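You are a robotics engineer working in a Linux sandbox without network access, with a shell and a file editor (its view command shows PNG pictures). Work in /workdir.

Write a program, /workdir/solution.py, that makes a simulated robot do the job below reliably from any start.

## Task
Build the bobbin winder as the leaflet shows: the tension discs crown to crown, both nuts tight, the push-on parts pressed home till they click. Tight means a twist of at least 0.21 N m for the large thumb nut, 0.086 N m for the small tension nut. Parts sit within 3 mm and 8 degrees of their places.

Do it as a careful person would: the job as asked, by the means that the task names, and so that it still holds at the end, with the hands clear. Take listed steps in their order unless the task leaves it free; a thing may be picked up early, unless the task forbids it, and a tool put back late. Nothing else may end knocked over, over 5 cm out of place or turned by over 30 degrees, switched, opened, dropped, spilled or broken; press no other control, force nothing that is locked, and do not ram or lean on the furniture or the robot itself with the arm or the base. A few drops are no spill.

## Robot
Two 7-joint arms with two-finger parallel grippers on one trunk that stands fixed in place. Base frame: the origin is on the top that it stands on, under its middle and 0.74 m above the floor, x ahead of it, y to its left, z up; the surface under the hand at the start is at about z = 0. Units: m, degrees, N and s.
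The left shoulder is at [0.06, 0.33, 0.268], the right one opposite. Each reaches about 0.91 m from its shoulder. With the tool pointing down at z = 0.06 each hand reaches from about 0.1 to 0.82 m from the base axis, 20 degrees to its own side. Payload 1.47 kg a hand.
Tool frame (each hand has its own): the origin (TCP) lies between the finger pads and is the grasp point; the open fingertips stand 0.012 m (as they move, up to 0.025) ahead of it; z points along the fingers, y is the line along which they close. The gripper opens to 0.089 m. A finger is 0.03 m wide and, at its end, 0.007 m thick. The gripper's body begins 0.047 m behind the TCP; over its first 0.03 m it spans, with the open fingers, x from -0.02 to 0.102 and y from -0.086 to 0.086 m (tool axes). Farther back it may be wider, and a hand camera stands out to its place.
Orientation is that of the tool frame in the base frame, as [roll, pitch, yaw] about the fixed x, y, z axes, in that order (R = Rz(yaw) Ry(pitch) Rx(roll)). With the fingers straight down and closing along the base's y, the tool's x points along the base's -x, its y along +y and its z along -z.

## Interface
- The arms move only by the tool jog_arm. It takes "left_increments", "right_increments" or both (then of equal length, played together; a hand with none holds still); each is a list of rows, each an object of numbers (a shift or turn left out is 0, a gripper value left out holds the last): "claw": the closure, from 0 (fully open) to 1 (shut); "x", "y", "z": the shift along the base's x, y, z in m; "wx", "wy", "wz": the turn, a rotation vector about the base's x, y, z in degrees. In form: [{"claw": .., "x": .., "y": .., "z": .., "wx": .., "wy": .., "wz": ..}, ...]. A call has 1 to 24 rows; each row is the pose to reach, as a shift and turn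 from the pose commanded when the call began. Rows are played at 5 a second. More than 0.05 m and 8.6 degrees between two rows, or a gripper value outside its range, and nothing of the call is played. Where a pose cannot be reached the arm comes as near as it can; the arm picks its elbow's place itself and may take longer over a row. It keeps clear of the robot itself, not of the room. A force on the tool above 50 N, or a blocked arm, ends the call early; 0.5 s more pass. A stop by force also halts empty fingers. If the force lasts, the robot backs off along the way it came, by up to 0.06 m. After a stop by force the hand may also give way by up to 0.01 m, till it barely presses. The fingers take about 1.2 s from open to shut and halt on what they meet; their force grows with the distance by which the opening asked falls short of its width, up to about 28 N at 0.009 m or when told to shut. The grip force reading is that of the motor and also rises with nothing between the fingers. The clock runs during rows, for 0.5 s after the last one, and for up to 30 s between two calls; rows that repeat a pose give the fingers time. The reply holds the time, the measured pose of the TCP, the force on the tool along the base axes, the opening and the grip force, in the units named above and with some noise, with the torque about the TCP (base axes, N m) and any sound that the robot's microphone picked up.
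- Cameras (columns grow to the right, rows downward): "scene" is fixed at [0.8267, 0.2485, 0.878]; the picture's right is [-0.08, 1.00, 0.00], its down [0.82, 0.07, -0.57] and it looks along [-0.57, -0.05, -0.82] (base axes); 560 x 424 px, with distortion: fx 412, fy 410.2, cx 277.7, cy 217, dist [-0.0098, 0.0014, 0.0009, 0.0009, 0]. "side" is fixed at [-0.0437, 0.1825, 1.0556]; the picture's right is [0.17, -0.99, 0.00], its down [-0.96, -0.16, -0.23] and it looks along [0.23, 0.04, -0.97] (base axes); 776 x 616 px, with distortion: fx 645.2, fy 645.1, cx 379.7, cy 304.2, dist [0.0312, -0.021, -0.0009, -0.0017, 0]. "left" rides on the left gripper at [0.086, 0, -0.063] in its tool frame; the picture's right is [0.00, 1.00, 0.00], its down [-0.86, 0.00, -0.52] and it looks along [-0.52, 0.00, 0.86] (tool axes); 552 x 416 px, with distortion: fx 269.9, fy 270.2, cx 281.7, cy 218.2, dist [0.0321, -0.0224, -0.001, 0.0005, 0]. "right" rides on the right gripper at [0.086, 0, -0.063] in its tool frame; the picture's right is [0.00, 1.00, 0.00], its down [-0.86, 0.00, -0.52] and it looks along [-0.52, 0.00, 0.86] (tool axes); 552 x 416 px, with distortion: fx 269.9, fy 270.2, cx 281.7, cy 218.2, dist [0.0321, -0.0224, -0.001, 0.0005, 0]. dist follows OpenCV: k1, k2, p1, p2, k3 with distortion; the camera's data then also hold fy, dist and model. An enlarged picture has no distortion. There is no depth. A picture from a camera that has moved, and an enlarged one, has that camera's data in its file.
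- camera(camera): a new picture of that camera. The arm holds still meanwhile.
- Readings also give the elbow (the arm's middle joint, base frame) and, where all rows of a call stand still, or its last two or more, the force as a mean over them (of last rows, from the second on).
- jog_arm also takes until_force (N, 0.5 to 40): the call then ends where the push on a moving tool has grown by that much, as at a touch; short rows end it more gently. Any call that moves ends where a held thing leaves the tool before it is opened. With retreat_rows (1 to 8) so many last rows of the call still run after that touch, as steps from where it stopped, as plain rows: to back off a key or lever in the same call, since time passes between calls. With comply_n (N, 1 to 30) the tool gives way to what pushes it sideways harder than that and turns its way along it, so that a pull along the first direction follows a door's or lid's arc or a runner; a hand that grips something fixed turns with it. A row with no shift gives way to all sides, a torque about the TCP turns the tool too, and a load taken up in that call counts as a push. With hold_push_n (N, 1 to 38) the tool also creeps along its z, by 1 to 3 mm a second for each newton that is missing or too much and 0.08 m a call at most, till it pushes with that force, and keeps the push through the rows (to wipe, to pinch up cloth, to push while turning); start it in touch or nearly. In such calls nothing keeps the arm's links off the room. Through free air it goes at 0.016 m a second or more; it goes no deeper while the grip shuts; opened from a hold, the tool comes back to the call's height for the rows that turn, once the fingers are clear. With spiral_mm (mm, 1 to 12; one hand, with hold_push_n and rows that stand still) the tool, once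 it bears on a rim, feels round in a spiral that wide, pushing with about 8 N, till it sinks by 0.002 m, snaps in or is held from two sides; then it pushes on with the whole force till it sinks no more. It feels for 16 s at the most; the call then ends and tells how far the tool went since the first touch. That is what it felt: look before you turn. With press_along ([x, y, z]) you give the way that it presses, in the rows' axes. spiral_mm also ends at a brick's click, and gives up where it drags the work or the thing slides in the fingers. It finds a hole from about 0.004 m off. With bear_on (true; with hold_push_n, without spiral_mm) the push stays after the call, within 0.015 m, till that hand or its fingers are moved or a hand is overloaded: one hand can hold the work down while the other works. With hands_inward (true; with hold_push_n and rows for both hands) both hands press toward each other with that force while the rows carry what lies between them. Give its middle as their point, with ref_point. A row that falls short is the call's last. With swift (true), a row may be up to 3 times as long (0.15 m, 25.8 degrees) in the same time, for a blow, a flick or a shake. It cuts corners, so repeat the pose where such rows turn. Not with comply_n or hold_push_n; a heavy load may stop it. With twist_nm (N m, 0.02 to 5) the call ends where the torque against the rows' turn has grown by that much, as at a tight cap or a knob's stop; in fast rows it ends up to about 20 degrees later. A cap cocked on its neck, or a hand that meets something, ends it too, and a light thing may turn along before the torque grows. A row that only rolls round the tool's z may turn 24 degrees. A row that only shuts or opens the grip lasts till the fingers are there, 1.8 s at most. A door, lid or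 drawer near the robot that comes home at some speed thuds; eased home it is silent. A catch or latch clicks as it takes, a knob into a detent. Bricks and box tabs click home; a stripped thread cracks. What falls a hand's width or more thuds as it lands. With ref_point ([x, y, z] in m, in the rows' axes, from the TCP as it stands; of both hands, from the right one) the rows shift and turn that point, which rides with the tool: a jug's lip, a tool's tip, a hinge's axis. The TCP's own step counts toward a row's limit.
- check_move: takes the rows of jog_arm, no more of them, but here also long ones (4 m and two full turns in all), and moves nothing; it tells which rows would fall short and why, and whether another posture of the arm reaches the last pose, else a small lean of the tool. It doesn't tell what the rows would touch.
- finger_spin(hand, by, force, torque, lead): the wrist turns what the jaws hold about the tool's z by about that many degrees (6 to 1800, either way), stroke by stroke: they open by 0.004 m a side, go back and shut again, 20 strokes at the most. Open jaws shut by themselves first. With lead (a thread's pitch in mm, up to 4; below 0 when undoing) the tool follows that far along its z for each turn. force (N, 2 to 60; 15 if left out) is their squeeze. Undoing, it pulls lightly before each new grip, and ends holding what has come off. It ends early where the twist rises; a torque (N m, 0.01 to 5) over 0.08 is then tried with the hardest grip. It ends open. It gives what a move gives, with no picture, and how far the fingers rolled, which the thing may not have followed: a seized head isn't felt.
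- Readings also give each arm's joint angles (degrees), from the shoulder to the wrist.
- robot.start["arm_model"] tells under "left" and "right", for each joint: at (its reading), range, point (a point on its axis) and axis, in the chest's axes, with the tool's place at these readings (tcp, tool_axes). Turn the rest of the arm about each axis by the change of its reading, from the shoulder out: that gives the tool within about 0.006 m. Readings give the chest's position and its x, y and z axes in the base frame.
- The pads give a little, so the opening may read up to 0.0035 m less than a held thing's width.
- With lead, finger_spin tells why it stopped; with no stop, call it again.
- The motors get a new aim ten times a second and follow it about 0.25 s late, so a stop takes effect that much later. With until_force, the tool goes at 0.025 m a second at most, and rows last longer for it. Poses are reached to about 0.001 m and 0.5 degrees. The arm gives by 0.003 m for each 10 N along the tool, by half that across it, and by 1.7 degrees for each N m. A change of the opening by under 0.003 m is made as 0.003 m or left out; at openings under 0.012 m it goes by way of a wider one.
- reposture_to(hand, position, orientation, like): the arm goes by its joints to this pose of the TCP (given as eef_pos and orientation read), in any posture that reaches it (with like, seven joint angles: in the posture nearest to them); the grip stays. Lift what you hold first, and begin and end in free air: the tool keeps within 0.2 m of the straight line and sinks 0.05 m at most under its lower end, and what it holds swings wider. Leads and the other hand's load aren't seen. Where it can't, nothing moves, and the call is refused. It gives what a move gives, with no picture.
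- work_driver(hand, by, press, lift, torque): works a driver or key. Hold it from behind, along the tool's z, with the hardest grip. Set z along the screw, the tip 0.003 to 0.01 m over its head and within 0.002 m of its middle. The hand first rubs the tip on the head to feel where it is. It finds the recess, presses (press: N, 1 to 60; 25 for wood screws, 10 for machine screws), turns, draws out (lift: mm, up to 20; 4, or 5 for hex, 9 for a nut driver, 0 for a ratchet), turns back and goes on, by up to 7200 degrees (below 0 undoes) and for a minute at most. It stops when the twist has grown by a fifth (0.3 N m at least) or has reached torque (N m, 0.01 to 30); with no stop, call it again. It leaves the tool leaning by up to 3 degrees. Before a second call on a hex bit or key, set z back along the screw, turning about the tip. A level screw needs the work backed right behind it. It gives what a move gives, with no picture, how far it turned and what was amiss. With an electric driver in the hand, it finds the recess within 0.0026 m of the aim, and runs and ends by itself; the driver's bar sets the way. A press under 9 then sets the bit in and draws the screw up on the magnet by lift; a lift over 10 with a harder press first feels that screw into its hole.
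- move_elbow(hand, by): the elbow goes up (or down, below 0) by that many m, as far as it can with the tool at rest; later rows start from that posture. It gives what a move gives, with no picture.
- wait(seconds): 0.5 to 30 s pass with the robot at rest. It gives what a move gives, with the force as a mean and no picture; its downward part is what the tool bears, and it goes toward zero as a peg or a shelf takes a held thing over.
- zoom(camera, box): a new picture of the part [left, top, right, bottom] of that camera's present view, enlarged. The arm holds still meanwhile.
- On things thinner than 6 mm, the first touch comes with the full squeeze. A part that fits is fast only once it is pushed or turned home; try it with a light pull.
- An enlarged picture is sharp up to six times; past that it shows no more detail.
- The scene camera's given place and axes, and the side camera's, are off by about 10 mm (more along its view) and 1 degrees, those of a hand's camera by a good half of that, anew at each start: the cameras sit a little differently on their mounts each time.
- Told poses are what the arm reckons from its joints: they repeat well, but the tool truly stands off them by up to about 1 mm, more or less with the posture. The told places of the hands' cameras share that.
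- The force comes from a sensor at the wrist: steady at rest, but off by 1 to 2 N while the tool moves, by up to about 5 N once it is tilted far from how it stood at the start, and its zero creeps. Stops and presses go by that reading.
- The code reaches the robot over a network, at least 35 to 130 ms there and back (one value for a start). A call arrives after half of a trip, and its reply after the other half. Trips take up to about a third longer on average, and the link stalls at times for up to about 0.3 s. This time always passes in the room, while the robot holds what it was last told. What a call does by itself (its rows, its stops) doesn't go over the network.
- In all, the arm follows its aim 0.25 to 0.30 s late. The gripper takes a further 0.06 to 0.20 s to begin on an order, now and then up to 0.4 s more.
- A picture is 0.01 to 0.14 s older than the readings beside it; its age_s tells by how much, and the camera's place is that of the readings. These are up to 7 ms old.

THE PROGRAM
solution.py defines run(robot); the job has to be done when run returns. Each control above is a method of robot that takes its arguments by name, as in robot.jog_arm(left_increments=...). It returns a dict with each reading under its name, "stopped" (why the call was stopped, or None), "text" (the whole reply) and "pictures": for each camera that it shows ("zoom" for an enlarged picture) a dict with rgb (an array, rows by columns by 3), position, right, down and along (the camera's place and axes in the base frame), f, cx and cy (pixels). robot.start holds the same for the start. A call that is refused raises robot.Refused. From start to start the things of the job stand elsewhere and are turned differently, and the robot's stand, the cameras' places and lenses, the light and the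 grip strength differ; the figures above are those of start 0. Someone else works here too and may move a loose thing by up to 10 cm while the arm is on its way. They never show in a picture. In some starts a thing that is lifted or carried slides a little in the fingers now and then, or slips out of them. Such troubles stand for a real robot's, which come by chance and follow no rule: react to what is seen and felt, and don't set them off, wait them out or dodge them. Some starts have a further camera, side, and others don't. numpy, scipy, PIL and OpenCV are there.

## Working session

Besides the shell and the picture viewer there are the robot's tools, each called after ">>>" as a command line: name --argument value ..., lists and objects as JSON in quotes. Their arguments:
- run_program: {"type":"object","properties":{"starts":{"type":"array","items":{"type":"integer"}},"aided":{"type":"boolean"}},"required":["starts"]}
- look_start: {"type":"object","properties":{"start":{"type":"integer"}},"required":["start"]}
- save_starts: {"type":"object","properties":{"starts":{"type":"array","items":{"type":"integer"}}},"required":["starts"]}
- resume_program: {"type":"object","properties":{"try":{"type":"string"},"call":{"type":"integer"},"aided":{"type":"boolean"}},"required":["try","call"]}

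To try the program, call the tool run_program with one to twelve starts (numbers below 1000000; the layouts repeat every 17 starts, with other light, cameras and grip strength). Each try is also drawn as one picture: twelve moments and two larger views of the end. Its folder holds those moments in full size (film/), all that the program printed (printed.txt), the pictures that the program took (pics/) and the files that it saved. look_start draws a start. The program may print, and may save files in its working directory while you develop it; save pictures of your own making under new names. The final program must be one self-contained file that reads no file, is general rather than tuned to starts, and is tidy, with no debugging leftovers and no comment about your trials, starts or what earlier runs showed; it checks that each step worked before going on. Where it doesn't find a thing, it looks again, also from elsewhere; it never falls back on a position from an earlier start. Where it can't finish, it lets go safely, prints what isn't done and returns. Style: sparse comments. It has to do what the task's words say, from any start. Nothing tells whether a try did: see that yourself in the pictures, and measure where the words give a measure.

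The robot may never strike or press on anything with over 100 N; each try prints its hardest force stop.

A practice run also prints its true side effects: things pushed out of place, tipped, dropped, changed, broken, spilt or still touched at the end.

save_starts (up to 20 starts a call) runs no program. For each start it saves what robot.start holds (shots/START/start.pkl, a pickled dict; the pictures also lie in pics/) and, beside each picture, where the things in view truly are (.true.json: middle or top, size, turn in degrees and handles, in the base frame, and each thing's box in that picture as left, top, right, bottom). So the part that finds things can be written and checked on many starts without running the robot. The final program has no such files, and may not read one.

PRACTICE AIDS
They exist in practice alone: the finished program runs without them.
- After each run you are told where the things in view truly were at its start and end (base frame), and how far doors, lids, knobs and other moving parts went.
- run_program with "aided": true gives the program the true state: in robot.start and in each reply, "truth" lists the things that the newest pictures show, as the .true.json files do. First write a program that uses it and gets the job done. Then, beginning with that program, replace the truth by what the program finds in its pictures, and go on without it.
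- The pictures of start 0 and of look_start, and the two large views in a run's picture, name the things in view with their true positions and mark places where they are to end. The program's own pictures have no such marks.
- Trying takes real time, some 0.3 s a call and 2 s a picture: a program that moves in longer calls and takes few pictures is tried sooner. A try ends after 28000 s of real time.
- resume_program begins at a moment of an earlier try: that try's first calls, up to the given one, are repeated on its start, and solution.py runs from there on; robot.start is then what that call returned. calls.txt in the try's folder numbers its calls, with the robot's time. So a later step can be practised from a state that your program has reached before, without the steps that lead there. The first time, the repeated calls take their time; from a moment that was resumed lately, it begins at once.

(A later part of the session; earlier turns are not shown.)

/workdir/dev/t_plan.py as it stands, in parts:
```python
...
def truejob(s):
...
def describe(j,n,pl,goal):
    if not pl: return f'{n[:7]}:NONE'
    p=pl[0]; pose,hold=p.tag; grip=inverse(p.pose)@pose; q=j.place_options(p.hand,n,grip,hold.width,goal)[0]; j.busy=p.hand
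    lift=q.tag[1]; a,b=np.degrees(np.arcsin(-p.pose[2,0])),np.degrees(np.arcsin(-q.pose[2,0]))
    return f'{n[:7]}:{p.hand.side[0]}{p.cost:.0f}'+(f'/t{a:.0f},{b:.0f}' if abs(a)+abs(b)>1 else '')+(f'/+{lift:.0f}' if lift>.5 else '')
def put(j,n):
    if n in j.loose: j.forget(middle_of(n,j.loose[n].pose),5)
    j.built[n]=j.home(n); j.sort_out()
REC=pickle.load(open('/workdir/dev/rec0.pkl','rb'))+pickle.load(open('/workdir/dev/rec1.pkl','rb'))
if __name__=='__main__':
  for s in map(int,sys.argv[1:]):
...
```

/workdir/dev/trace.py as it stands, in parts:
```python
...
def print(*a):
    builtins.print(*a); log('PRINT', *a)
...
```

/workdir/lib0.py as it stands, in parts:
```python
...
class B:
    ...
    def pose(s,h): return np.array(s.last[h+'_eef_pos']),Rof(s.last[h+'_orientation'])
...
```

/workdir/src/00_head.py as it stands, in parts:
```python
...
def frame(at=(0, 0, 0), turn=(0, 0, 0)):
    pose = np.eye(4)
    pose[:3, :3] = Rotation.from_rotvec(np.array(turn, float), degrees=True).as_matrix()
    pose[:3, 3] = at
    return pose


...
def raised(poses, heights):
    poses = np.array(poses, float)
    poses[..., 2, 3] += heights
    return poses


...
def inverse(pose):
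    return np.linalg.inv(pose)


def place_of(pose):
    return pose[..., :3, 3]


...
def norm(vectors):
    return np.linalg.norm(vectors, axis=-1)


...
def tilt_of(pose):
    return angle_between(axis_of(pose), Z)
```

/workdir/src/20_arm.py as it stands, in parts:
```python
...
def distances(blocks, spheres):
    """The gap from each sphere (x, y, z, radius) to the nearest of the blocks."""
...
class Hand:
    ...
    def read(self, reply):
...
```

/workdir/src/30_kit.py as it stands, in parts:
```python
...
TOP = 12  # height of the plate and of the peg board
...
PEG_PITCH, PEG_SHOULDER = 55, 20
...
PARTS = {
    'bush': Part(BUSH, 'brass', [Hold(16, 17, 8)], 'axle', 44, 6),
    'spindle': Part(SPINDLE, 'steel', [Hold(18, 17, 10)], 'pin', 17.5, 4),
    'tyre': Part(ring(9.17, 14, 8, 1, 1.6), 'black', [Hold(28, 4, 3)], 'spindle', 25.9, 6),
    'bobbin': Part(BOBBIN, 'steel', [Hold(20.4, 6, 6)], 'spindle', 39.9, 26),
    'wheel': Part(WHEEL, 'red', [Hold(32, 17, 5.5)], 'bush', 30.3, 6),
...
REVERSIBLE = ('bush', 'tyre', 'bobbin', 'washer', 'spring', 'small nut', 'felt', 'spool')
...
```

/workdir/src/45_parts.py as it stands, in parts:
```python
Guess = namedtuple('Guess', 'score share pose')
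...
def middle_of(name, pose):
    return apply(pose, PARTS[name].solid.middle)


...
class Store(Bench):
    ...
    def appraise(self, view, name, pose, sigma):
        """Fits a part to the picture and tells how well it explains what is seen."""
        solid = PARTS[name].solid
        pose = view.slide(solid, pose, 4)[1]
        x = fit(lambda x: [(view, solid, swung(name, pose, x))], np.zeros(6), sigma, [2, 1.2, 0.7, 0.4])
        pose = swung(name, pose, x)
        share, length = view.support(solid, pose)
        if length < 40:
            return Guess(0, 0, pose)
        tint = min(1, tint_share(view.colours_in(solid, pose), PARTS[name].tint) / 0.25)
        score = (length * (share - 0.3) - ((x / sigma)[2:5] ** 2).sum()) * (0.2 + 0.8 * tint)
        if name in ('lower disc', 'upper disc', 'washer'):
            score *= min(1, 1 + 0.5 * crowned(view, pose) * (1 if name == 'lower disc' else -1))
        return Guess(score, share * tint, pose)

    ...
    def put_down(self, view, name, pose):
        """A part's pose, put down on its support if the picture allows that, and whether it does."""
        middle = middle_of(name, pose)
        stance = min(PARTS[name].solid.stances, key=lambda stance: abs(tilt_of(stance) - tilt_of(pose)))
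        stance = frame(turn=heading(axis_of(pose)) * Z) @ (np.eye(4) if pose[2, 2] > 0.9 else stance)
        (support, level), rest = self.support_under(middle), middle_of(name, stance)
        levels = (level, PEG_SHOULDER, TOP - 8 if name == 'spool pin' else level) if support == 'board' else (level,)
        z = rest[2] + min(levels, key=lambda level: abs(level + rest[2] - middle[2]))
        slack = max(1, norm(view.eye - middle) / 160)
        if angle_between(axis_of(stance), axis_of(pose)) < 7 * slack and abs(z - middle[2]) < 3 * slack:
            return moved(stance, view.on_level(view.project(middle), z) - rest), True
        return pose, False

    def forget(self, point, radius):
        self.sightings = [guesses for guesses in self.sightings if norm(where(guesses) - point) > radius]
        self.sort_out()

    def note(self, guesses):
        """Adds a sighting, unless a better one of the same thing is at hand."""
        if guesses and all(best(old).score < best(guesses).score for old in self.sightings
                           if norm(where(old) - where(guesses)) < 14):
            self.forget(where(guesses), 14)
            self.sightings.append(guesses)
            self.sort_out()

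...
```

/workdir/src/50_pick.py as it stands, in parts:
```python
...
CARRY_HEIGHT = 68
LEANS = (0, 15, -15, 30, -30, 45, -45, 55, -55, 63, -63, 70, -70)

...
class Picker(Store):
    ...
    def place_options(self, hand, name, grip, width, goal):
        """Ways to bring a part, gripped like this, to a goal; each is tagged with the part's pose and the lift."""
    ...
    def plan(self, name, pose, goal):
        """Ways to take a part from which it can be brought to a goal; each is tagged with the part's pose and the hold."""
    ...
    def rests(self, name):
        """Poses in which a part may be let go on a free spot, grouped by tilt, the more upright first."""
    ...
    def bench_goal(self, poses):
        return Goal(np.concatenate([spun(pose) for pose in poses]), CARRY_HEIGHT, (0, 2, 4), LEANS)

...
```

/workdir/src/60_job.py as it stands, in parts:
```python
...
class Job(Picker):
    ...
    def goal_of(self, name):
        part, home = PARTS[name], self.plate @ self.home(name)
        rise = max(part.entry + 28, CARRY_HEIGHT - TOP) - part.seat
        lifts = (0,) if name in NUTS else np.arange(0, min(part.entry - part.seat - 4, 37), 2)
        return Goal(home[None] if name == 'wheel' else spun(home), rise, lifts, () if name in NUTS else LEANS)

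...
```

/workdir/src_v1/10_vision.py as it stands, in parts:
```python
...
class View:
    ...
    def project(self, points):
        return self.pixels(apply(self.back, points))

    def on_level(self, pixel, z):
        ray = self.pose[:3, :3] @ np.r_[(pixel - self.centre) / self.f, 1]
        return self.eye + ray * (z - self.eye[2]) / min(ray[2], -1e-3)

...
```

```bash
cd /workdir && python3 - <<'E'
def sub(path, old, new):
    s=open(path).read(); assert s.count(old)==1,(path,old,s.count(old)); open(path,'w').write(s.replace(old,new))
sub('src/50_pick.py',"LEANS = (0, 15, -15, 30, -30, 45, -45, 55, -55, 63, -63, 70, -70)","LEANS = tuple(sign * lean for lean in (0, 12, 20, 26, 35, 45, 55, 63, 70) for sign in (1, -1))")
sub('src/45_parts.py','''        levels = (level, PEG_SHOULDER, TOP - 8 if name == 'spool pin' else level) if support == 'board' else (level,)
        z = rest[2] + min(levels, key=lambda level: abs(level + rest[2] - middle[2]))
        slack = max(1, norm(view.eye - middle) / 160)
''','''        levels, slack = [level], max(1, norm(view.eye - middle) / 130)
        if support == 'board':
            pegged = view.on_level(view.project(middle), PEG_SHOULDER + rest[2]) * [1, 1, 0] + 16 * Z
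            on_peg = distances(self.things['pegs'], np.r_[pegged, 0]) < -3.5 and abs(pose[2, 2]) > 0.9
            levels = [level, TOP - 8] if name == 'spool pin' else [PEG_SHOULDER] if on_peg else [level, PEG_SHOULDER]
        z = rest[2] + min(levels, key=lambda level: abs(level + rest[2] - middle[2]))
''')
E
cat > dev/t_stage.py <<'E'
from t_plan import *
def solve(j,n,depth=0):
    g=j.goal_of(n); pose=j.loose[n].pose; pl=j.plan(n,pose,g)
    if pl: return describe(j,n,pl,g)
    if depth>2: return 'LOOP'
    tilt=tilt_of(pose); tilt=min(tilt,180-tilt) if n in REVERSIBLE else tilt
    for poses in j.rests(n):
        if tilt_of(poses[0])>tilt-20: poses=[p for p in poses if tilt_of(p)<tilt+35 and j.plan(n,p,g)]
        if poses:
            bg=j.bench_goal(poses); pl=j.plan(n,pose,bg)
            if pl:
                p=pl[0]; way,hold=p.tag; q=j.place_options(p.hand,n,inverse(p.pose)@way,hold.width,bg)[0].tag[0]
                d=describe(j,n,pl,bg)+f'->{tilt_of(q):.0f}deg '
                if not any(abs(tilt_of(st)-tilt_of(q))<1 for st in PARTS[n].solid.stances): q=frame((*middle_of(n,q)[:2],0))
                j.forget(middle_of(n,pose),5); j.note({n:Guess(60,1,q)})
                return d+solve(j,n,depth+1)
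    return n+':STUCK'
if __name__=='__main__':
  for s in map(int,sys.argv[1:]):
    j=truejob(s); out=[]; t0=time.process_time()
    for n in PARTS:
        p=j.loose[n].pose
        if n in('washer','lower disc','upper disc','felt','tyre') and 11<p[2,3]<13: j.forget(place_of(p),8); j.note({n:Guess(60,1,raised(p,8))})
        r=solve(j,n); put(j,n)
        if '/t' in r or 'STUCK' in r or 'LOOP' in r: out.append(r)
    print(s,' | '.join(out),round(time.process_time()-t0),flush=True)
E
cd dev; (python3 t_stage.py 0 1 2 3 4 5 6 7 8 > /tmp/a.txt 2>&1 &  python3 t_stage.py 9 10 11 12 13 14 15 16 > /tmp/b.txt 2>&1; wait); cat /tmp/a.txt /tmp/b.txt
```

```text
0 knob:l12/t-37,50/+6 | upper d:l5/t12,12 | spring:l14/t-43,40/+6 | guide p:l9/+2->90deg guide p:l8/t-55,35 58
1 knob:l7/t-47,40 | upper d:l5/t12,12 | guide p:l9/t-55,35 18
2 bobbin:l6/t12,12 | knob:l9/t36,-50 | upper d:l5/t12,12 | guide p:l10->90deg guide p:l8/t-55,35 34
3 knob:l9/t28,-59 | guide p:l8/+2->90deg guide p:l7/t-55,35 45
4 bush:l7/t26,26 | tyre:r6/t12,12 | bobbin:l7/t-12,-12 | washer:r8/t12,12/+4 | knob:l10/t-46,40 | upper d:l7/t-24,0 | guide p:l12/t12,12/+2->90deg guide p:r10/t-63,27 67
5 bush:l5/t-12,-12 | tyre:l5/t23,-0 | washer:l6/t12,12/+4 | knob:r8/t-47,40 | lower d:l6/t12,12 | guide p:l13/t35,-55 24
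6 knob:l8/t27,-59 | guide p:l10/t-12,-12/+2->90deg guide p:r8/t-55,35 | stopper:r4/t20,-0 45
7 washer:l8/t12,12/+4 | knob:l8/t27,-59 | lower d:l6/t12,12 | guide p:r7/t-55,35 20
8 washer:l6/t-10,13/+2 | knob:l8/t-46,40 | upper d:l5/t12,12 | guide p:l10/t-55,35 20
9 knob:l8/t27,-59 | upper d:l5/t12,12 | guide post:STUCK 28
10 large n:l8/t20,20->0deg large n:r4 | knob:l10/t-1,-1->86deg knob:r9/t27,-59 | spring:r6/t12,12 | guide p:l9/t-45,45 88
11 knob:r9/t28,-59 | guide p:r12/t-35,-35->90deg guide p:r8/t-45,45 32
12 bobbin:l6/t-12,-12 | knob:l9/t36,-50 | upper d:l5/t12,12 | guide p:l9/t-45,45 22
13 bobbin:l5/t-12,-12 | wheel:l4/t-20,-20 | knob:l10/t27,-59 | guide p:r9/+2->90deg guide p:r7/t-55,35 53
14 knob:l8/t27,-59 | upper d:l5/t12,12 | guide p:l18/t26,-64 18
15 knob:l8/t-46,40 | upper d:l6/t12,12 | guide p:l8/t-55,35 18
16 knob:l8/t-37,50 | upper d:l5/t12,12 | guide p:l12/t25,-64 17
```

```bash
cd /workdir && cat build.sh && wc -l src/*.py && cat src/00_head.py src/20_arm.py
```

```text
#!/bin/bash
# build.sh [extra dev files...]; with extras the #L lines become code, without they are stripped (final build)
cd /workdir
if [ $# -gt 0 ]; then cat src/[0-9]*.py "$@" | sed 's/#L //' > solution.py; else cat src/[0-9]*.py | grep -v '#L ' > solution.py; fi
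python3 -m py_compile solution.py && wc -l solution.py; rm -rf __pycache__
    81 src/00_head.py
   321 src/10_vision.py
   428 src/20_arm.py
   123 src/30_kit.py
   176 src/40_find.py
   270 src/45_parts.py
   239 src/50_pick.py
   287 src/60_job.py
  1925 total
"""Builds the hand bobbin winder. Lengths are in mm, angles in degrees, poses are 4x4 frames."""
from collections import namedtuple

import cv2
import numpy as np
from scipy.optimize import linear_sum_assignment
from scipy.spatial.transform import Rotation

X, Y, Z = np.eye(3)


class Trouble(Exception):
    """A step did not work out."""


class Impasse(Exception):
    """A step did not work out, and trying again will not help."""


def frame(at=(0, 0, 0), turn=(0, 0, 0)):
    pose = np.eye(4)
    pose[:3, :3] = Rotation.from_rotvec(np.array(turn, float), degrees=True).as_matrix()
    pose[:3, 3] = at
    return pose


def moved(pose, shift):
    return frame(shift) @ pose


def raised(poses, heights):
    poses = np.array(poses, float)
    poses[..., 2, 3] += heights
    return poses


def shifted(pose, x):
    """A pose moved by x[:3] and turned about its own origin by x[3:], both in base axes."""
    turned = frame(turn=x[3:6]) @ pose
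    turned[:3, 3] = place_of(pose) + x[:3]
    return turned


def apply(pose, points):
    return np.asarray(points, float) @ pose[:3, :3].T + pose[:3, 3]


def inverse(pose):
    return np.linalg.inv(pose)


def place_of(pose):
    return pose[..., :3, 3]


def axis_of(pose):
    return pose[..., :3, 2]


def norm(vectors):
    return np.linalg.norm(vectors, axis=-1)


def unit(vectors):
    return vectors / (norm(vectors)[..., None] + 1e-12)


def turn_between(start, end):
    return Rotation.from_matrix(end[:3, :3] @ start[:3, :3].T).as_rotvec(degrees=True)


def angle_between(a, b):
    return np.degrees(np.arctan2(norm(np.cross(a, b)), np.dot(a, b)))


def heading(vector):
    return np.degrees(np.arctan2(vector[1], vector[0]))


def tilt_of(pose):
    return angle_between(axis_of(pose), Z)


# ---------------------------------------------------------------- moving

Block = namedtuple('Block', 'pose half rounding')
Option = namedtuple('Option', 'cost hand tag pose hover joints low_joints')
FULL_OPENING = 89
NOTHING = np.zeros((0, 4))
JOINT_STIFFNESS = np.array([790, 1140, 1140, 1540, 450, 550, 220])  # N m a radian

# Spheres round the links of the right arm as it stands straight up: link, x, y, z from its foot, radius.
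ARM_SPHERES = np.array([
    [0, 0, 0, 60, 50], [0, 0, 0, 120, 48], [1, 0, 0, 180, 48], [1, 0, 0, 225, 48], [1, 0, -4, 268, 52],
    [2, 0, 66, 268, 50], [2, 0, 66, 320, 46], [2, 0, 66, 375, 48], [2, 0, 0, 380, 50], [2, 0, 0, 445, 46],
    [3, 5, 0, 500, 46], [3, 52, 5, 561, 48], [4, 52, -70, 561, 44], [4, 20, -75, 605, 40],
    [4, -20, -70, 655, 44], [4, -25, 0, 660, 46], [4, -25, 0, 715, 42], [5, -25, 0, 760, 42],
    [5, -25, -35, 800, 38], [5, -25, -65, 850, 34], [5, -25, -62, 904, 42], [6, -25, 0, 904, 42],
    [6, -65, 0, 905, 42], [6, -101, 0, 890, 44], [6, -101, 0, 950, 42]], float)
ARM_LINK = ARM_SPHERES[:, 0].astype(int)


def cylinder(foot, radius, height):
    return Block(foot @ frame(height / 2 * Z), (0, 0, height / 2), radius)


def box(base, low, high):
    low, high = np.array(low, float), np.array(high, float)
    return Block(base @ frame((low + high) / 2), (high - low) / 2, 0)


MAST = [cylinder(frame(), 50, 45), cylinder(frame(), 38, 92), box(frame(), (-120, -25, 88), (72, 25, 108)),
        cylinder(frame((0, 0, 100), -16.7 * Y), 21, 800), box(frame(), (-330, -110, 820), (-100, 110, 1000))]


def distances(blocks, spheres):
    """The gap from each sphere (x, y, z, radius) to the nearest of the blocks."""
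    gaps, centres = np.full(spheres.shape[:-1], 150.0), spheres[..., :3].reshape(-1, 3)
    low, high = centres.min(0, initial=1e4) - 150, centres.max(0, initial=-1e4) + 150
    for pose, half, rounding in blocks:
        if norm(np.clip(place_of(pose), low, high) - place_of(pose)) > sum(half) + rounding:
            continue
        local = abs((spheres[..., :3] - place_of(pose)) @ pose[:3, :3]) - half
        x, y, z = np.moveaxis(local, -1, 0)
        across = np.hypot(np.maximum(x, 0), np.maximum(y, 0)) + np.minimum(np.maximum(x, y), 0) - rounding
        outside = np.hypot(np.maximum(across, 0), np.maximum(z, 0))
        gaps = np.minimum(gaps, outside + np.minimum(np.maximum(across, z), 0))
    return gaps - spheres[..., 3]


def carried(poses, spheres):
    centres = np.einsum('nij,kj->nki', poses[:, :3, :3], spheres[:, :3]) + place_of(poses)[:, None]
    return np.concatenate([centres, np.broadcast_to(spheres[:, 3:], (*centres.shape[:2], 1))], -1)


def sphere_gap(a, b):
    gaps = norm(a[:, :, None, :3] - b[:, None, :, :3]) - a[:, :, None, 3] - b[:, None, :, 3]
    return gaps.min((1, 2))


def finger_spheres(width):
    tip, y = tip_reach(width), width / 2
    half = [(x, y + 3.5, tip - back, 3.5) for x in (-11.5, -4, 4, 11.5) for back in (3.5, 12)]
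    half += [(x, y + 6, tip - back, 6) for x in (-9.5, 0, 9.5) for back in (23, 35)]
    half += [(x, y + out, tip - 0.5, 0.5) for x in (-14.5, 14.5) for out in (0.5, 6.5)]
    return np.vstack([half, np.array(half) * [1, -1, 1, 1]])


def palm_spheres(width):
    tip, y = tip_reach(width), width / 2
    half = [(0, y + 10, tip - 43, 12), (0, y + 25, tip - 53, 12), (0, y + 38, tip - 65, 13), (0, 31, -59, 24),
            (14, 43, -46, 10), (-14, 43, -46, 10), (14, 16, -46, 10), (-14, 16, -46, 10), (0, 24, -90, 32),
            (0, 16, -122, 40)]
    middle = [(0, 0, -59, 24), (0, 0, -160, 44), (-42, 0, -88, 22), (-42, 0, -106, 22), (92, 0, -72, 27),
              (70, 0, -96, 11), (52, 0, -110, 11)]
    return np.vstack([half, np.array(half) * [1, -1, 1, 1], middle])


def downward(yaw, tilt=0):
    """Fingers down with the camera toward yaw; a positive tilt lowers the camera."""
    return frame(turn=yaw * Z) @ frame(turn=tilt * Y) @ frame(turn=180 * X)


class Hand:
    """One arm: its kinematics, its latest readings and what is known of its camera."""

    def __init__(self, start, side):
        model = start['arm_model'][side]
        chest = 1000 * np.array(start['chest position'])
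        self.side, self.limits = side, np.radians(model['range']) + [0.07, -0.07]
        self.points, self.axes = 1000 * np.array(model['point']) + chest, unit(np.array(model['axis'], float))
        tool = frame(1000 * np.array(model['tcp']) + chest)
        tool[:3, :3] = Rotation.from_matrix(np.array(model['tool_axes']).T).as_matrix()
        upright = self.links(-np.radians([model['at']]))[0]
        self.tool = upright[7] @ tool
        self.points = np.array([apply(link, point) for link, point in zip(upright, self.points)])
        self.axes = np.array([link[:3, :3] @ axis for link, axis in zip(upright, self.axes)])
        self.foot, self.sense = self.points[0] * [1, 1, 0], np.sign(self.axes[0, 2])
        self.shape = np.c_[ARM_SPHERES[:, 1:4] * [1, self.sense, 1] + self.foot, ARM_SPHERES[:, 4]]
        self.mount, self.plate, self.hover = np.eye(4), None, 0
        self.empty()
        self.read(start)
        self.aim = self.pose

    def empty(self):
        self.held, self.held_width, self.grip, self.load, self.misread = None, 0, None, NOTHING, np.zeros(6)

    def read(self, reply):
        if self.side + '_eef_pos' in reply:
            self.pose = frame(1000 * np.array(reply[self.side + '_eef_pos']))
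            self.pose[:3, :3] = Rotation.from_euler('xyz', reply[self.side + '_orientation'], True).as_matrix()
            self.joints = np.radians(reply[self.side + '_joint angles'])
            self.width = 1000 * reply[self.side + '_width']
            self.force = np.array(reply[self.side + '_contact_force'])
            self.torque = np.array(reply[self.side + '_ft_torque'])

    def links(self, joints):
        links = np.tile(np.eye(4), (len(joints), 8, 1, 1))
        for j in range(7):
            cross, step = np.cross(np.eye(3), self.axes[j]), links[:, j + 1]
            angle = joints[:, j, None, None]
            step[:, :3, :3] += np.sin(angle) * cross + (1 - np.cos(angle)) * (cross @ cross)
            step[:, :3, 3] = self.points[j] - step[:, :3, :3] @ self.points[j]
            links[:, j + 1] = links[:, j] @ step
        return links

    def tools(self, joints):
        return self.links(joints)[:, 7] @ self.tool

    def spheres(self, joints):
        links = self.links(joints)[:, ARM_LINK]
        centres = np.einsum('nkij,kj->nki', links[..., :3, :3], self.shape[:, :3]) + place_of(links)
        return np.concatenate([centres, np.broadcast_to(self.shape[:, 3:], (*centres.shape[:2], 1))], -1)

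    def hinges(self, links, points):
        """Each joint's axis, and how fast it moves a point that rides on the tool."""
        axes = np.einsum('njab,jb->nja', links[:, :7, :3, :3], self.axes)
        pivots = np.einsum('njab,jb->nja', links[:, :7, :3, :3], self.points) + place_of(links[:, :7])
        return axes, np.cross(axes, points[:, None] - pivots)

    def give(self):
        """How the tool shifts and turns for each newton that pushes it up."""
        (axes,), (speeds,) = self.hinges(self.links(self.joints[None]), place_of(self.pose)[None])
        angles, along = speeds[:, 2] / 1000 / JOINT_STIFFNESS, axis_of(self.pose)
        return np.r_[angles @ speeds + 0.11 * Z + 0.17 * along[2] * along, np.degrees(angles @ axes)]

    def solve(self, poses, joints, swivel=None, rounds=30):
        """Joint angles for the poses, from a first guess, and which of them got there."""
        joints = np.array(joints, float)
        for count in range(rounds):
            links = self.links(joints)
            tools = links[:, 7] @ self.tool
            turn = Rotation.from_matrix(poses[:, :3, :3] @ tools[:, :3, :3].transpose(0, 2, 1)).as_rotvec()
            error = np.c_[place_of(poses - tools) / 300, turn]
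            axes, speeds = self.hinges(links, place_of(tools))
            slopes = np.concatenate([speeds / 300, axes], 2)
            step = np.zeros_like(joints)
            if swivel is not None and count < rounds - 6:
                step[:, 2] = 0.7 * (swivel - joints[:, 2])
            rest = error - np.einsum('nj,njk->nk', step, slopes)
            step += (slopes @ np.linalg.solve(slopes.transpose(0, 2, 1) @ slopes + 1e-3 * np.eye(6), rest[..., None]))[..., 0]
            joints += step * np.minimum(1, 0.5 / (abs(step).max(1, keepdims=True) + 1e-9))
            joints[:, :6] = np.clip(joints[:, :6], *self.limits[:6].T)
            joints[:, 6] = (joints[:, 6] + np.pi) % (2 * np.pi) - np.pi
        return joints, (norm(error) < 3e-3) & (abs(joints[:, 6]) < self.limits[6, 1])

    def postures(self, poses, swivel):
        wrist = place_of(poses) - 240 * axis_of(poses) - self.foot
        guess = np.tile([0, -0.2, 0, 1.9, 0, 1.4, 0], (len(poses), 1))
        guess[:, 0] = self.sense * np.arctan2(wrist[:, 1], wrist[:, 0]) - 0.8 * swivel
        guess[:, 2] = swivel
        tools = self.tools(guess)
        guess[:, 6] = np.sign(self.axes[6] @ axis_of(self.tool)) * np.arctan2(
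            (poses[:, :3, 0] * tools[:, :3, 1]).sum(1), (poses[:, :3, 0] * tools[:, :3, 0]).sum(1))
        return self.solve(poses, guess, swivel)


class Rig:
    """The robot's controls, with moves planned round the things that are known."""

    def __init__(self, robot):
        self.robot, self.busy, self.snaps, self.still = robot, None, 0, False
        self.hands = [Hand(robot.start, side) for side in ('left', 'right')]
        self.things = {'bench': [box(frame(), (-2000, -2000, -200), (2000, 2000, 0))], 'mast': MAST,
                       'feet': [block for hand in self.hands for block in (
                           cylinder(frame(hand.foot), 64, 12), box(frame(hand.foot), (-110, -30, 0), (0, 30, 55)))]}
        self.random, self.last_seen = np.random.default_rng(0), {}

    def other(self, hand):
        return self.hands[hand is self.hands[0]]

    def call(self, control, **arguments):
        try:
            reply = getattr(self.robot, control)(**arguments)
        except self.robot.Refused as refusal:
            raise Trouble(f'{control} was refused: {refusal}') from refusal
        self.still = control in ('wait', 'zoom')
        self.snaps += any(line.startswith('heard') and ('snap' in line or 'click' in line)
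                          for line in reply['text'].splitlines())
        for hand in self.hands:
            hand.read(reply)
        return reply

    def blocks(self, skip=()):
        return [block for name, blocks in self.things.items() if name not in skip for block in blocks]

    def hand_room(self, poses, width, load=NOTHING, near=(), held=()):
        """The room round a hand; its fingers may touch the things in near, and all of it those in held."""
        fine = carried(poses, np.vstack([finger_spheres(width), load]))
        return np.minimum(distances(self.blocks((*near, *held)), fine).min(1),
                          distances(self.blocks(held), carried(poses, palm_spheres(width))).min(1))

    def arm_room(self, hand, joints, width, other_joints=None):
        """The room between an arm and the things, and between it and the robot itself."""
        links, other = hand.spheres(joints), self.other(hand)
        palm = carried(hand.tools(joints), np.vstack([palm_spheres(width), finger_spheres(width)[::7], hand.load]))
        outer = np.concatenate([links[:, ARM_LINK >= 5], palm], 1)
        moving = np.concatenate([links[:, ARM_LINK >= 2], palm], 1)
        rest = other.spheres(other.joints[None])[:, ARM_LINK < 2] if other_joints is None else self.body(other, other_joints)
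        things = distances(self.blocks(('feet',)), links[:, ARM_LINK >= 2]).min(1) - 10
        return things, np.minimum(sphere_gap(outer, links[:, ARM_LINK <= 2]), sphere_gap(moving, rest))

    def body(self, hand, joints):
        joints = np.atleast_2d(joints)
        hand_shape = np.vstack([palm_spheres(FULL_OPENING), finger_spheres(FULL_OPENING)[::7]])
        return np.concatenate([hand.spheres(joints), carried(hand.tools(joints), hand_shape)], 1)

    def options(self, hand, poses, width, rise=0, costs=0, near=(), held=()):
        """The poses that a hand can take, coming straight down from rise above them; the best first."""
        poses = np.array(poses).reshape(-1, 4, 4)
        costs, rise = np.broadcast_to(costs, len(poses)), np.broadcast_to(rise, len(poses))
        room, found = np.where(norm(place_of(poses) - hand.foot) < 900, 150.0, 0), []
        for share in np.linspace(0, 1, 1 + int(np.ceil(rise.max(initial=0) / 15))):
            index = np.flatnonzero(room > 0.5)
            room[index] = np.minimum(room[index], self.hand_room(raised(poses, share * rise)[index], width, near=near, held=held))
        index = np.flatnonzero(room > 0.5)
        for swivel in (0, -0.7, 0.7) if len(index) else ():
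            hovers = raised(poses, rise)[index]
            high, reached = hand.postures(hovers, swivel)
            low, reached_low = hand.solve(poses[index], high, rounds=8)
            gaps = np.min([*self.arm_room(hand, high, width), *self.arm_room(hand, low, width)], 0)
            strain = np.maximum(abs(low - hand.limits.mean(1)) - np.diff(hand.limits).T / 2 + 0.3, 0).sum(1)
            cost = (costs[index] + 4 * np.exp(-room[index] / 4) + 4 * np.exp(-np.maximum(gaps, -20) / 15) + 4 * strain
                    + 0.3 * abs(high - hand.joints).max(1) + 0.4 * abs(swivel)
                    + (norm(place_of(hovers) - hand.foot) / 620) ** 6)
            good = reached & reached_low & (gaps > -8) & (abs(high - low).max(1) < 1)
            found += [Option(cost[k], hand, index[k], poses[index[k]], hovers[k], high[k], low[k])
                      for k in np.flatnonzero(good)]
        return sorted(found, key=lambda option: option.cost)

    def sweep(self, a, b):
        travel = abs(b - a) @ [600, 600, 450, 450, 250, 250, 110]
        return np.linspace(a, b, int(travel / 18) + 2)

    def route(self, hand, goal):
        """Postures that lead to the goal, as low as the things between allow."""
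        def room(joints):
            things, robot = self.arm_room(hand, joints, hand.width, self.other(hand).joints)
            return np.c_[self.hand_room(hand.tools(joints), hand.width, hand.load), things, robot]

        def free(*stops):
            return all((room(self.sweep(a, b)) >= need).all() for a, b in zip(stops, stops[1:]))

        ends = np.array([hand.joints, goal])
        need = np.minimum(room(ends).min(0) - 1.5, [12, 10, 15])
        if free(*ends):
            return [goal]
        poses, lifted = hand.tools(ends), []
        for lift in (25, 55, 90, 140, 220):
            stops, reached = hand.solve(raised(poses, np.maximum(poses[:, 2, 3].min() + lift - poses[:, 2, 3], 0)), ends, rounds=12)
            stops = np.where(reached[:, None], stops, ends)
            if free(ends[0], stops[0]) and free(stops[1], goal):
                lifted.append(stops)
                if free(*stops):
                    return [*stops, goal]
        for count in range(80):
            first, last = lifted[count % len(lifted)] if lifted else ends
            share = np.clip(self.random.normal(0.5, [0.2] * 6 + [0.6]), 0, 1)
            via = first + share * (last - first) + self.random.normal(0, 0.1 + count / 200, 7)
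            via = np.clip(via, *hand.limits.T)
            if (room(via[None]) >= need).all() and free(first, via, last):
                return [first, via, last, goal]
        return None

    def swing(self, hand, joints, target=None, halvings=2):
        """Moves the arm by its joints, in shorter legs if the robot will not do it in one."""
        target = hand.tools(joints[None])[0] if target is None else target
        try:
            reply = self.call('reposture_to', hand=hand.side, position=(place_of(target) / 1000).tolist(),
                              orientation=Rotation.from_matrix(target[:3, :3]).as_euler('xyz', True).tolist(),
                              like=np.degrees(joints).tolist())
        except Trouble:
            return (halvings > 0 and self.swing(hand, (hand.joints + joints) / 2, None, halvings - 1)
                    and self.swing(hand, joints, target, halvings - 1))
        arrived = not reply['stopped'] and norm(place_of(hand.pose - target)) < 10
        hand.aim = target if arrived else hand.pose
        self.check_hold(hand, reply)
        return arrived

    def travel(self, hand, goal, pose=None):
        """Takes the arm to a posture through free air; tells whether it got there."""
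        stops = self.route(hand, goal)
        return stops is not None and all(
            min(abs(joints - hand.joints).max(), abs(joints - goal).max()) < 0.02 or self.swing(hand, joints)
            for joints in stops[:-1]) and self.swing(hand, goal, pose)

    def check_hold(self, hand, reply):
        if hand.held and (hand.width < 0.6 * hand.held_width or 'left the tool' in (reply['stopped'] or '')):
            name, self.last_seen[hand.held] = hand.held, place_of(hand.pose @ hand.grip)
            hand.empty()
            raise Trouble(f'the {name} slipped out of the fingers')

    def make_room(self, hand, postures):
        """Parks the other arm out of the way of these postures; tells whether they are clear."""
        other, busy = self.other(hand), self.body(hand, postures).reshape(1, -1, 4)

        def gap(joints):
            return sphere_gap(self.body(other, joints)[:, 5:], busy)[0]

        if gap(other.joints) < 50:
            poses = [moved(downward(yaw + turn), other.foot + apply(frame(turn=yaw * Z), (reach, 0, height)))
                     for yaw in np.sign(other.foot[1]) * np.arange(-60, 121, 15)
                     for reach, height in ((200, 330), (270, 420), (360, 380)) for turn in range(0, 360, 90)]
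            options = [option for option in self.options(other, poses, other.width)[:150]
                       if gap(option.joints) > gap(other.joints) + 8]
            options.sort(key=lambda option: option.cost + 9 * np.exp(-gap(option.joints) / 50))
            any(self.travel(other, option.joints) for option in options[:12:3])
        return gap(other.joints) > -5

    def reach(self, options, tries=6):
        """Goes to the hover of the first option that works out, and returns that option."""
        failed = []
        for option in options:
            hand = option.hand
            if any(hand is tried.hand and abs(option.joints - tried.joints).max() < 0.4 for tried in failed):
                continue
            postures = np.vstack([np.linspace(hand.joints, option.joints, 6), option.low_joints])
            if ((self.make_room(hand, postures) or self.make_room(hand, postures[-2:]))
                    and self.travel(hand, option.joints, option.hover) and self.can_jog(hand, option.pose)):
                self.busy, hand.hover = hand, option.hover[2, 3]
                return option
            failed.append(option)
            if len(failed) == tries:
                break
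        return None

    def rows(self, hand, target, width=None, step=40):
        shift, turn = place_of(target - hand.aim), turn_between(hand.aim, target)
        count = int(np.clip(np.ceil(max(norm(shift) / step, norm(turn) / 8)), 1, 22))
        claw = {} if width is None else {'claw': float(np.clip(1 - width / FULL_OPENING, 0, 1))}
        return [dict(zip(('x', 'y', 'z', 'wx', 'wy', 'wz'), (np.r_[shift / 1000, turn] * k / count).tolist()), **claw)
                for k in range(1, count + 1)]

    def can_jog(self, hand, target):
        if norm(place_of(target - hand.pose)) < 3:
            return True
        reply = self.robot.check_move(**{hand.side + '_increments': self.rows(hand, target)})
        return 'fall short' not in reply['text']

    def jog(self, hand, target, width=None, step=40, dwell=0, **manner):
        """Moves straight to a target; tells whether something stopped the move."""
        rows = self.rows(hand, target, width, step)
        reply = self.call('jog_arm', **{hand.side + '_increments': (rows + rows[-1:] * dwell)[:24]}, **manner)
        if reply['stopped']:
            way = unit(place_of(target - hand.aim))
            target = moved(target, way * (way @ place_of(hand.pose - target)))
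        slack = 3 + 0.6 * norm(hand.force)
        astray = norm(place_of(hand.pose - target)) > slack or norm(turn_between(hand.pose, target)) > slack
        hand.aim = hand.pose if astray else target
        self.check_hold(hand, reply)
        return bool(reply['stopped'])

    def set_jaws(self, hand, width):
        self.jog(hand, hand.aim, width, dwell=1)

    def withdraw(self, hand):
        """Goes straight up to the height from which the hand came down."""
        if hand.hover > hand.aim[2, 3] + 1:
            self.jog(hand, raised(hand.aim, hand.hover - hand.aim[2, 3]))

    def ease(self, hand, target, home, floor, limit, twist=0, slow_to=0):
        """Works a hand down the axis of `home`, where the thing that it pushes lies when the tool is at the target.

        The steps are short down to the height slow_to and wherever there is a push. They allow for the arm's give and
        yield to side forces, and a thing that sticks is twisted to and fro. It ends at the height floor, at a snap,
        or stuck under more than limit(height) newtons, and returns the height.
        """
        grip, rest, give, snaps = inverse(target) @ home, hand.force, hand.give(), self.snaps
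        drift, before = np.zeros(6), np.inf
        for count in range(70):
            (*astray, height), push = place_of(inverse(home) @ hand.pose @ grip), hand.force - rest
            stuck, before = push[2] > 2 and before - height < 0.6, height
            #L log('   ease h %.2f' % height, 'off', np.array(astray), 'F', push, 'drift', drift[:2], 'rot', turn_between(target, hand.pose), 'w %.1f' % hand.width, 'stuck' * int(stuck))
            if height < floor + 0.3 or self.snaps > snaps or push[2] > (limit(height) if stuck else 43):
                break
            drift[:2] = np.clip(drift[:2] + 0.12 * push[:2] - 0.5 * home[:2, :2] @ astray, -3, 3)
            free = push[2] < 2 and slow_to > height > max(floor, 0) + 7
            step = height - max(floor, 0) - 3 if free else min(2 - 0.5 * stuck, height - floor)
            level = place_of(inverse(home) @ hand.aim @ grip)[2] - step
            pose = home @ frame(level * Z, (stuck and push[2] > 5) * (-1) ** count * twist * Z) @ inverse(grip)
            sag = give * [1, 1, 0, 1, 1, 1] * (max(push[2], 0) + stuck * step / give[2])
            if not free:
                self.jog(hand, shifted(pose, drift - sag), dwell=1)
            elif self.jog(hand, shifted(pose, drift), step=4, until_force=4):
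                slow_to = place_of(inverse(home) @ hand.pose @ grip)[2] - 4
        if norm(push) > 3:
            self.jog(hand, shifted(home @ frame(height * Z) @ inverse(grip), drift), step=4)
        return height

    def zoom(self, hand, point, span):
        """A picture, about span mm high, of a point as the hand's camera sees it now."""
        if not self.still:
            self.call('wait', seconds=0.5)
        picture = self.robot.start['pictures'][hand.side]
        size = np.array(np.shape(picture['rgb'])[1::-1])
        local = apply(inverse(hand.pose @ CAMERA @ hand.mount), point)
        depth = max(local[2], 20)
        half = size / 2 * np.clip(span * picture['f'] / depth / size[1], 1 / 6, 0.99)
        middle = np.clip(local[:2] / depth * picture['f'] + (picture['cx'], picture['cy']), half + 1, size - half - 1)
        reply = self.call('zoom', camera=hand.side, box=np.r_[middle - half, middle + half].round().astype(int).tolist())
        return View(reply['pictures']['zoom'], hand.mount, hand.pose, hand.width)

    def in_sight(self, eyes, point, skip=()):
        """The least gap between the lines of sight to a point and the things in the way."""
        rays = np.atleast_2d(np.array(eyes) - point)
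        line = np.atleast_2d(point)[:, None] + rays[:, None] * np.linspace(0.1, 0.8, 22)[:, None]
        line = np.concatenate([line, np.zeros((*line.shape[:2], 1))], -1)
        columns = [cylinder(frame(hand.foot), 52, 320) for hand in self.hands]
        return distances(self.blocks(('bench', 'plate', 'board', *skip)) + columns, line).min(1)
```

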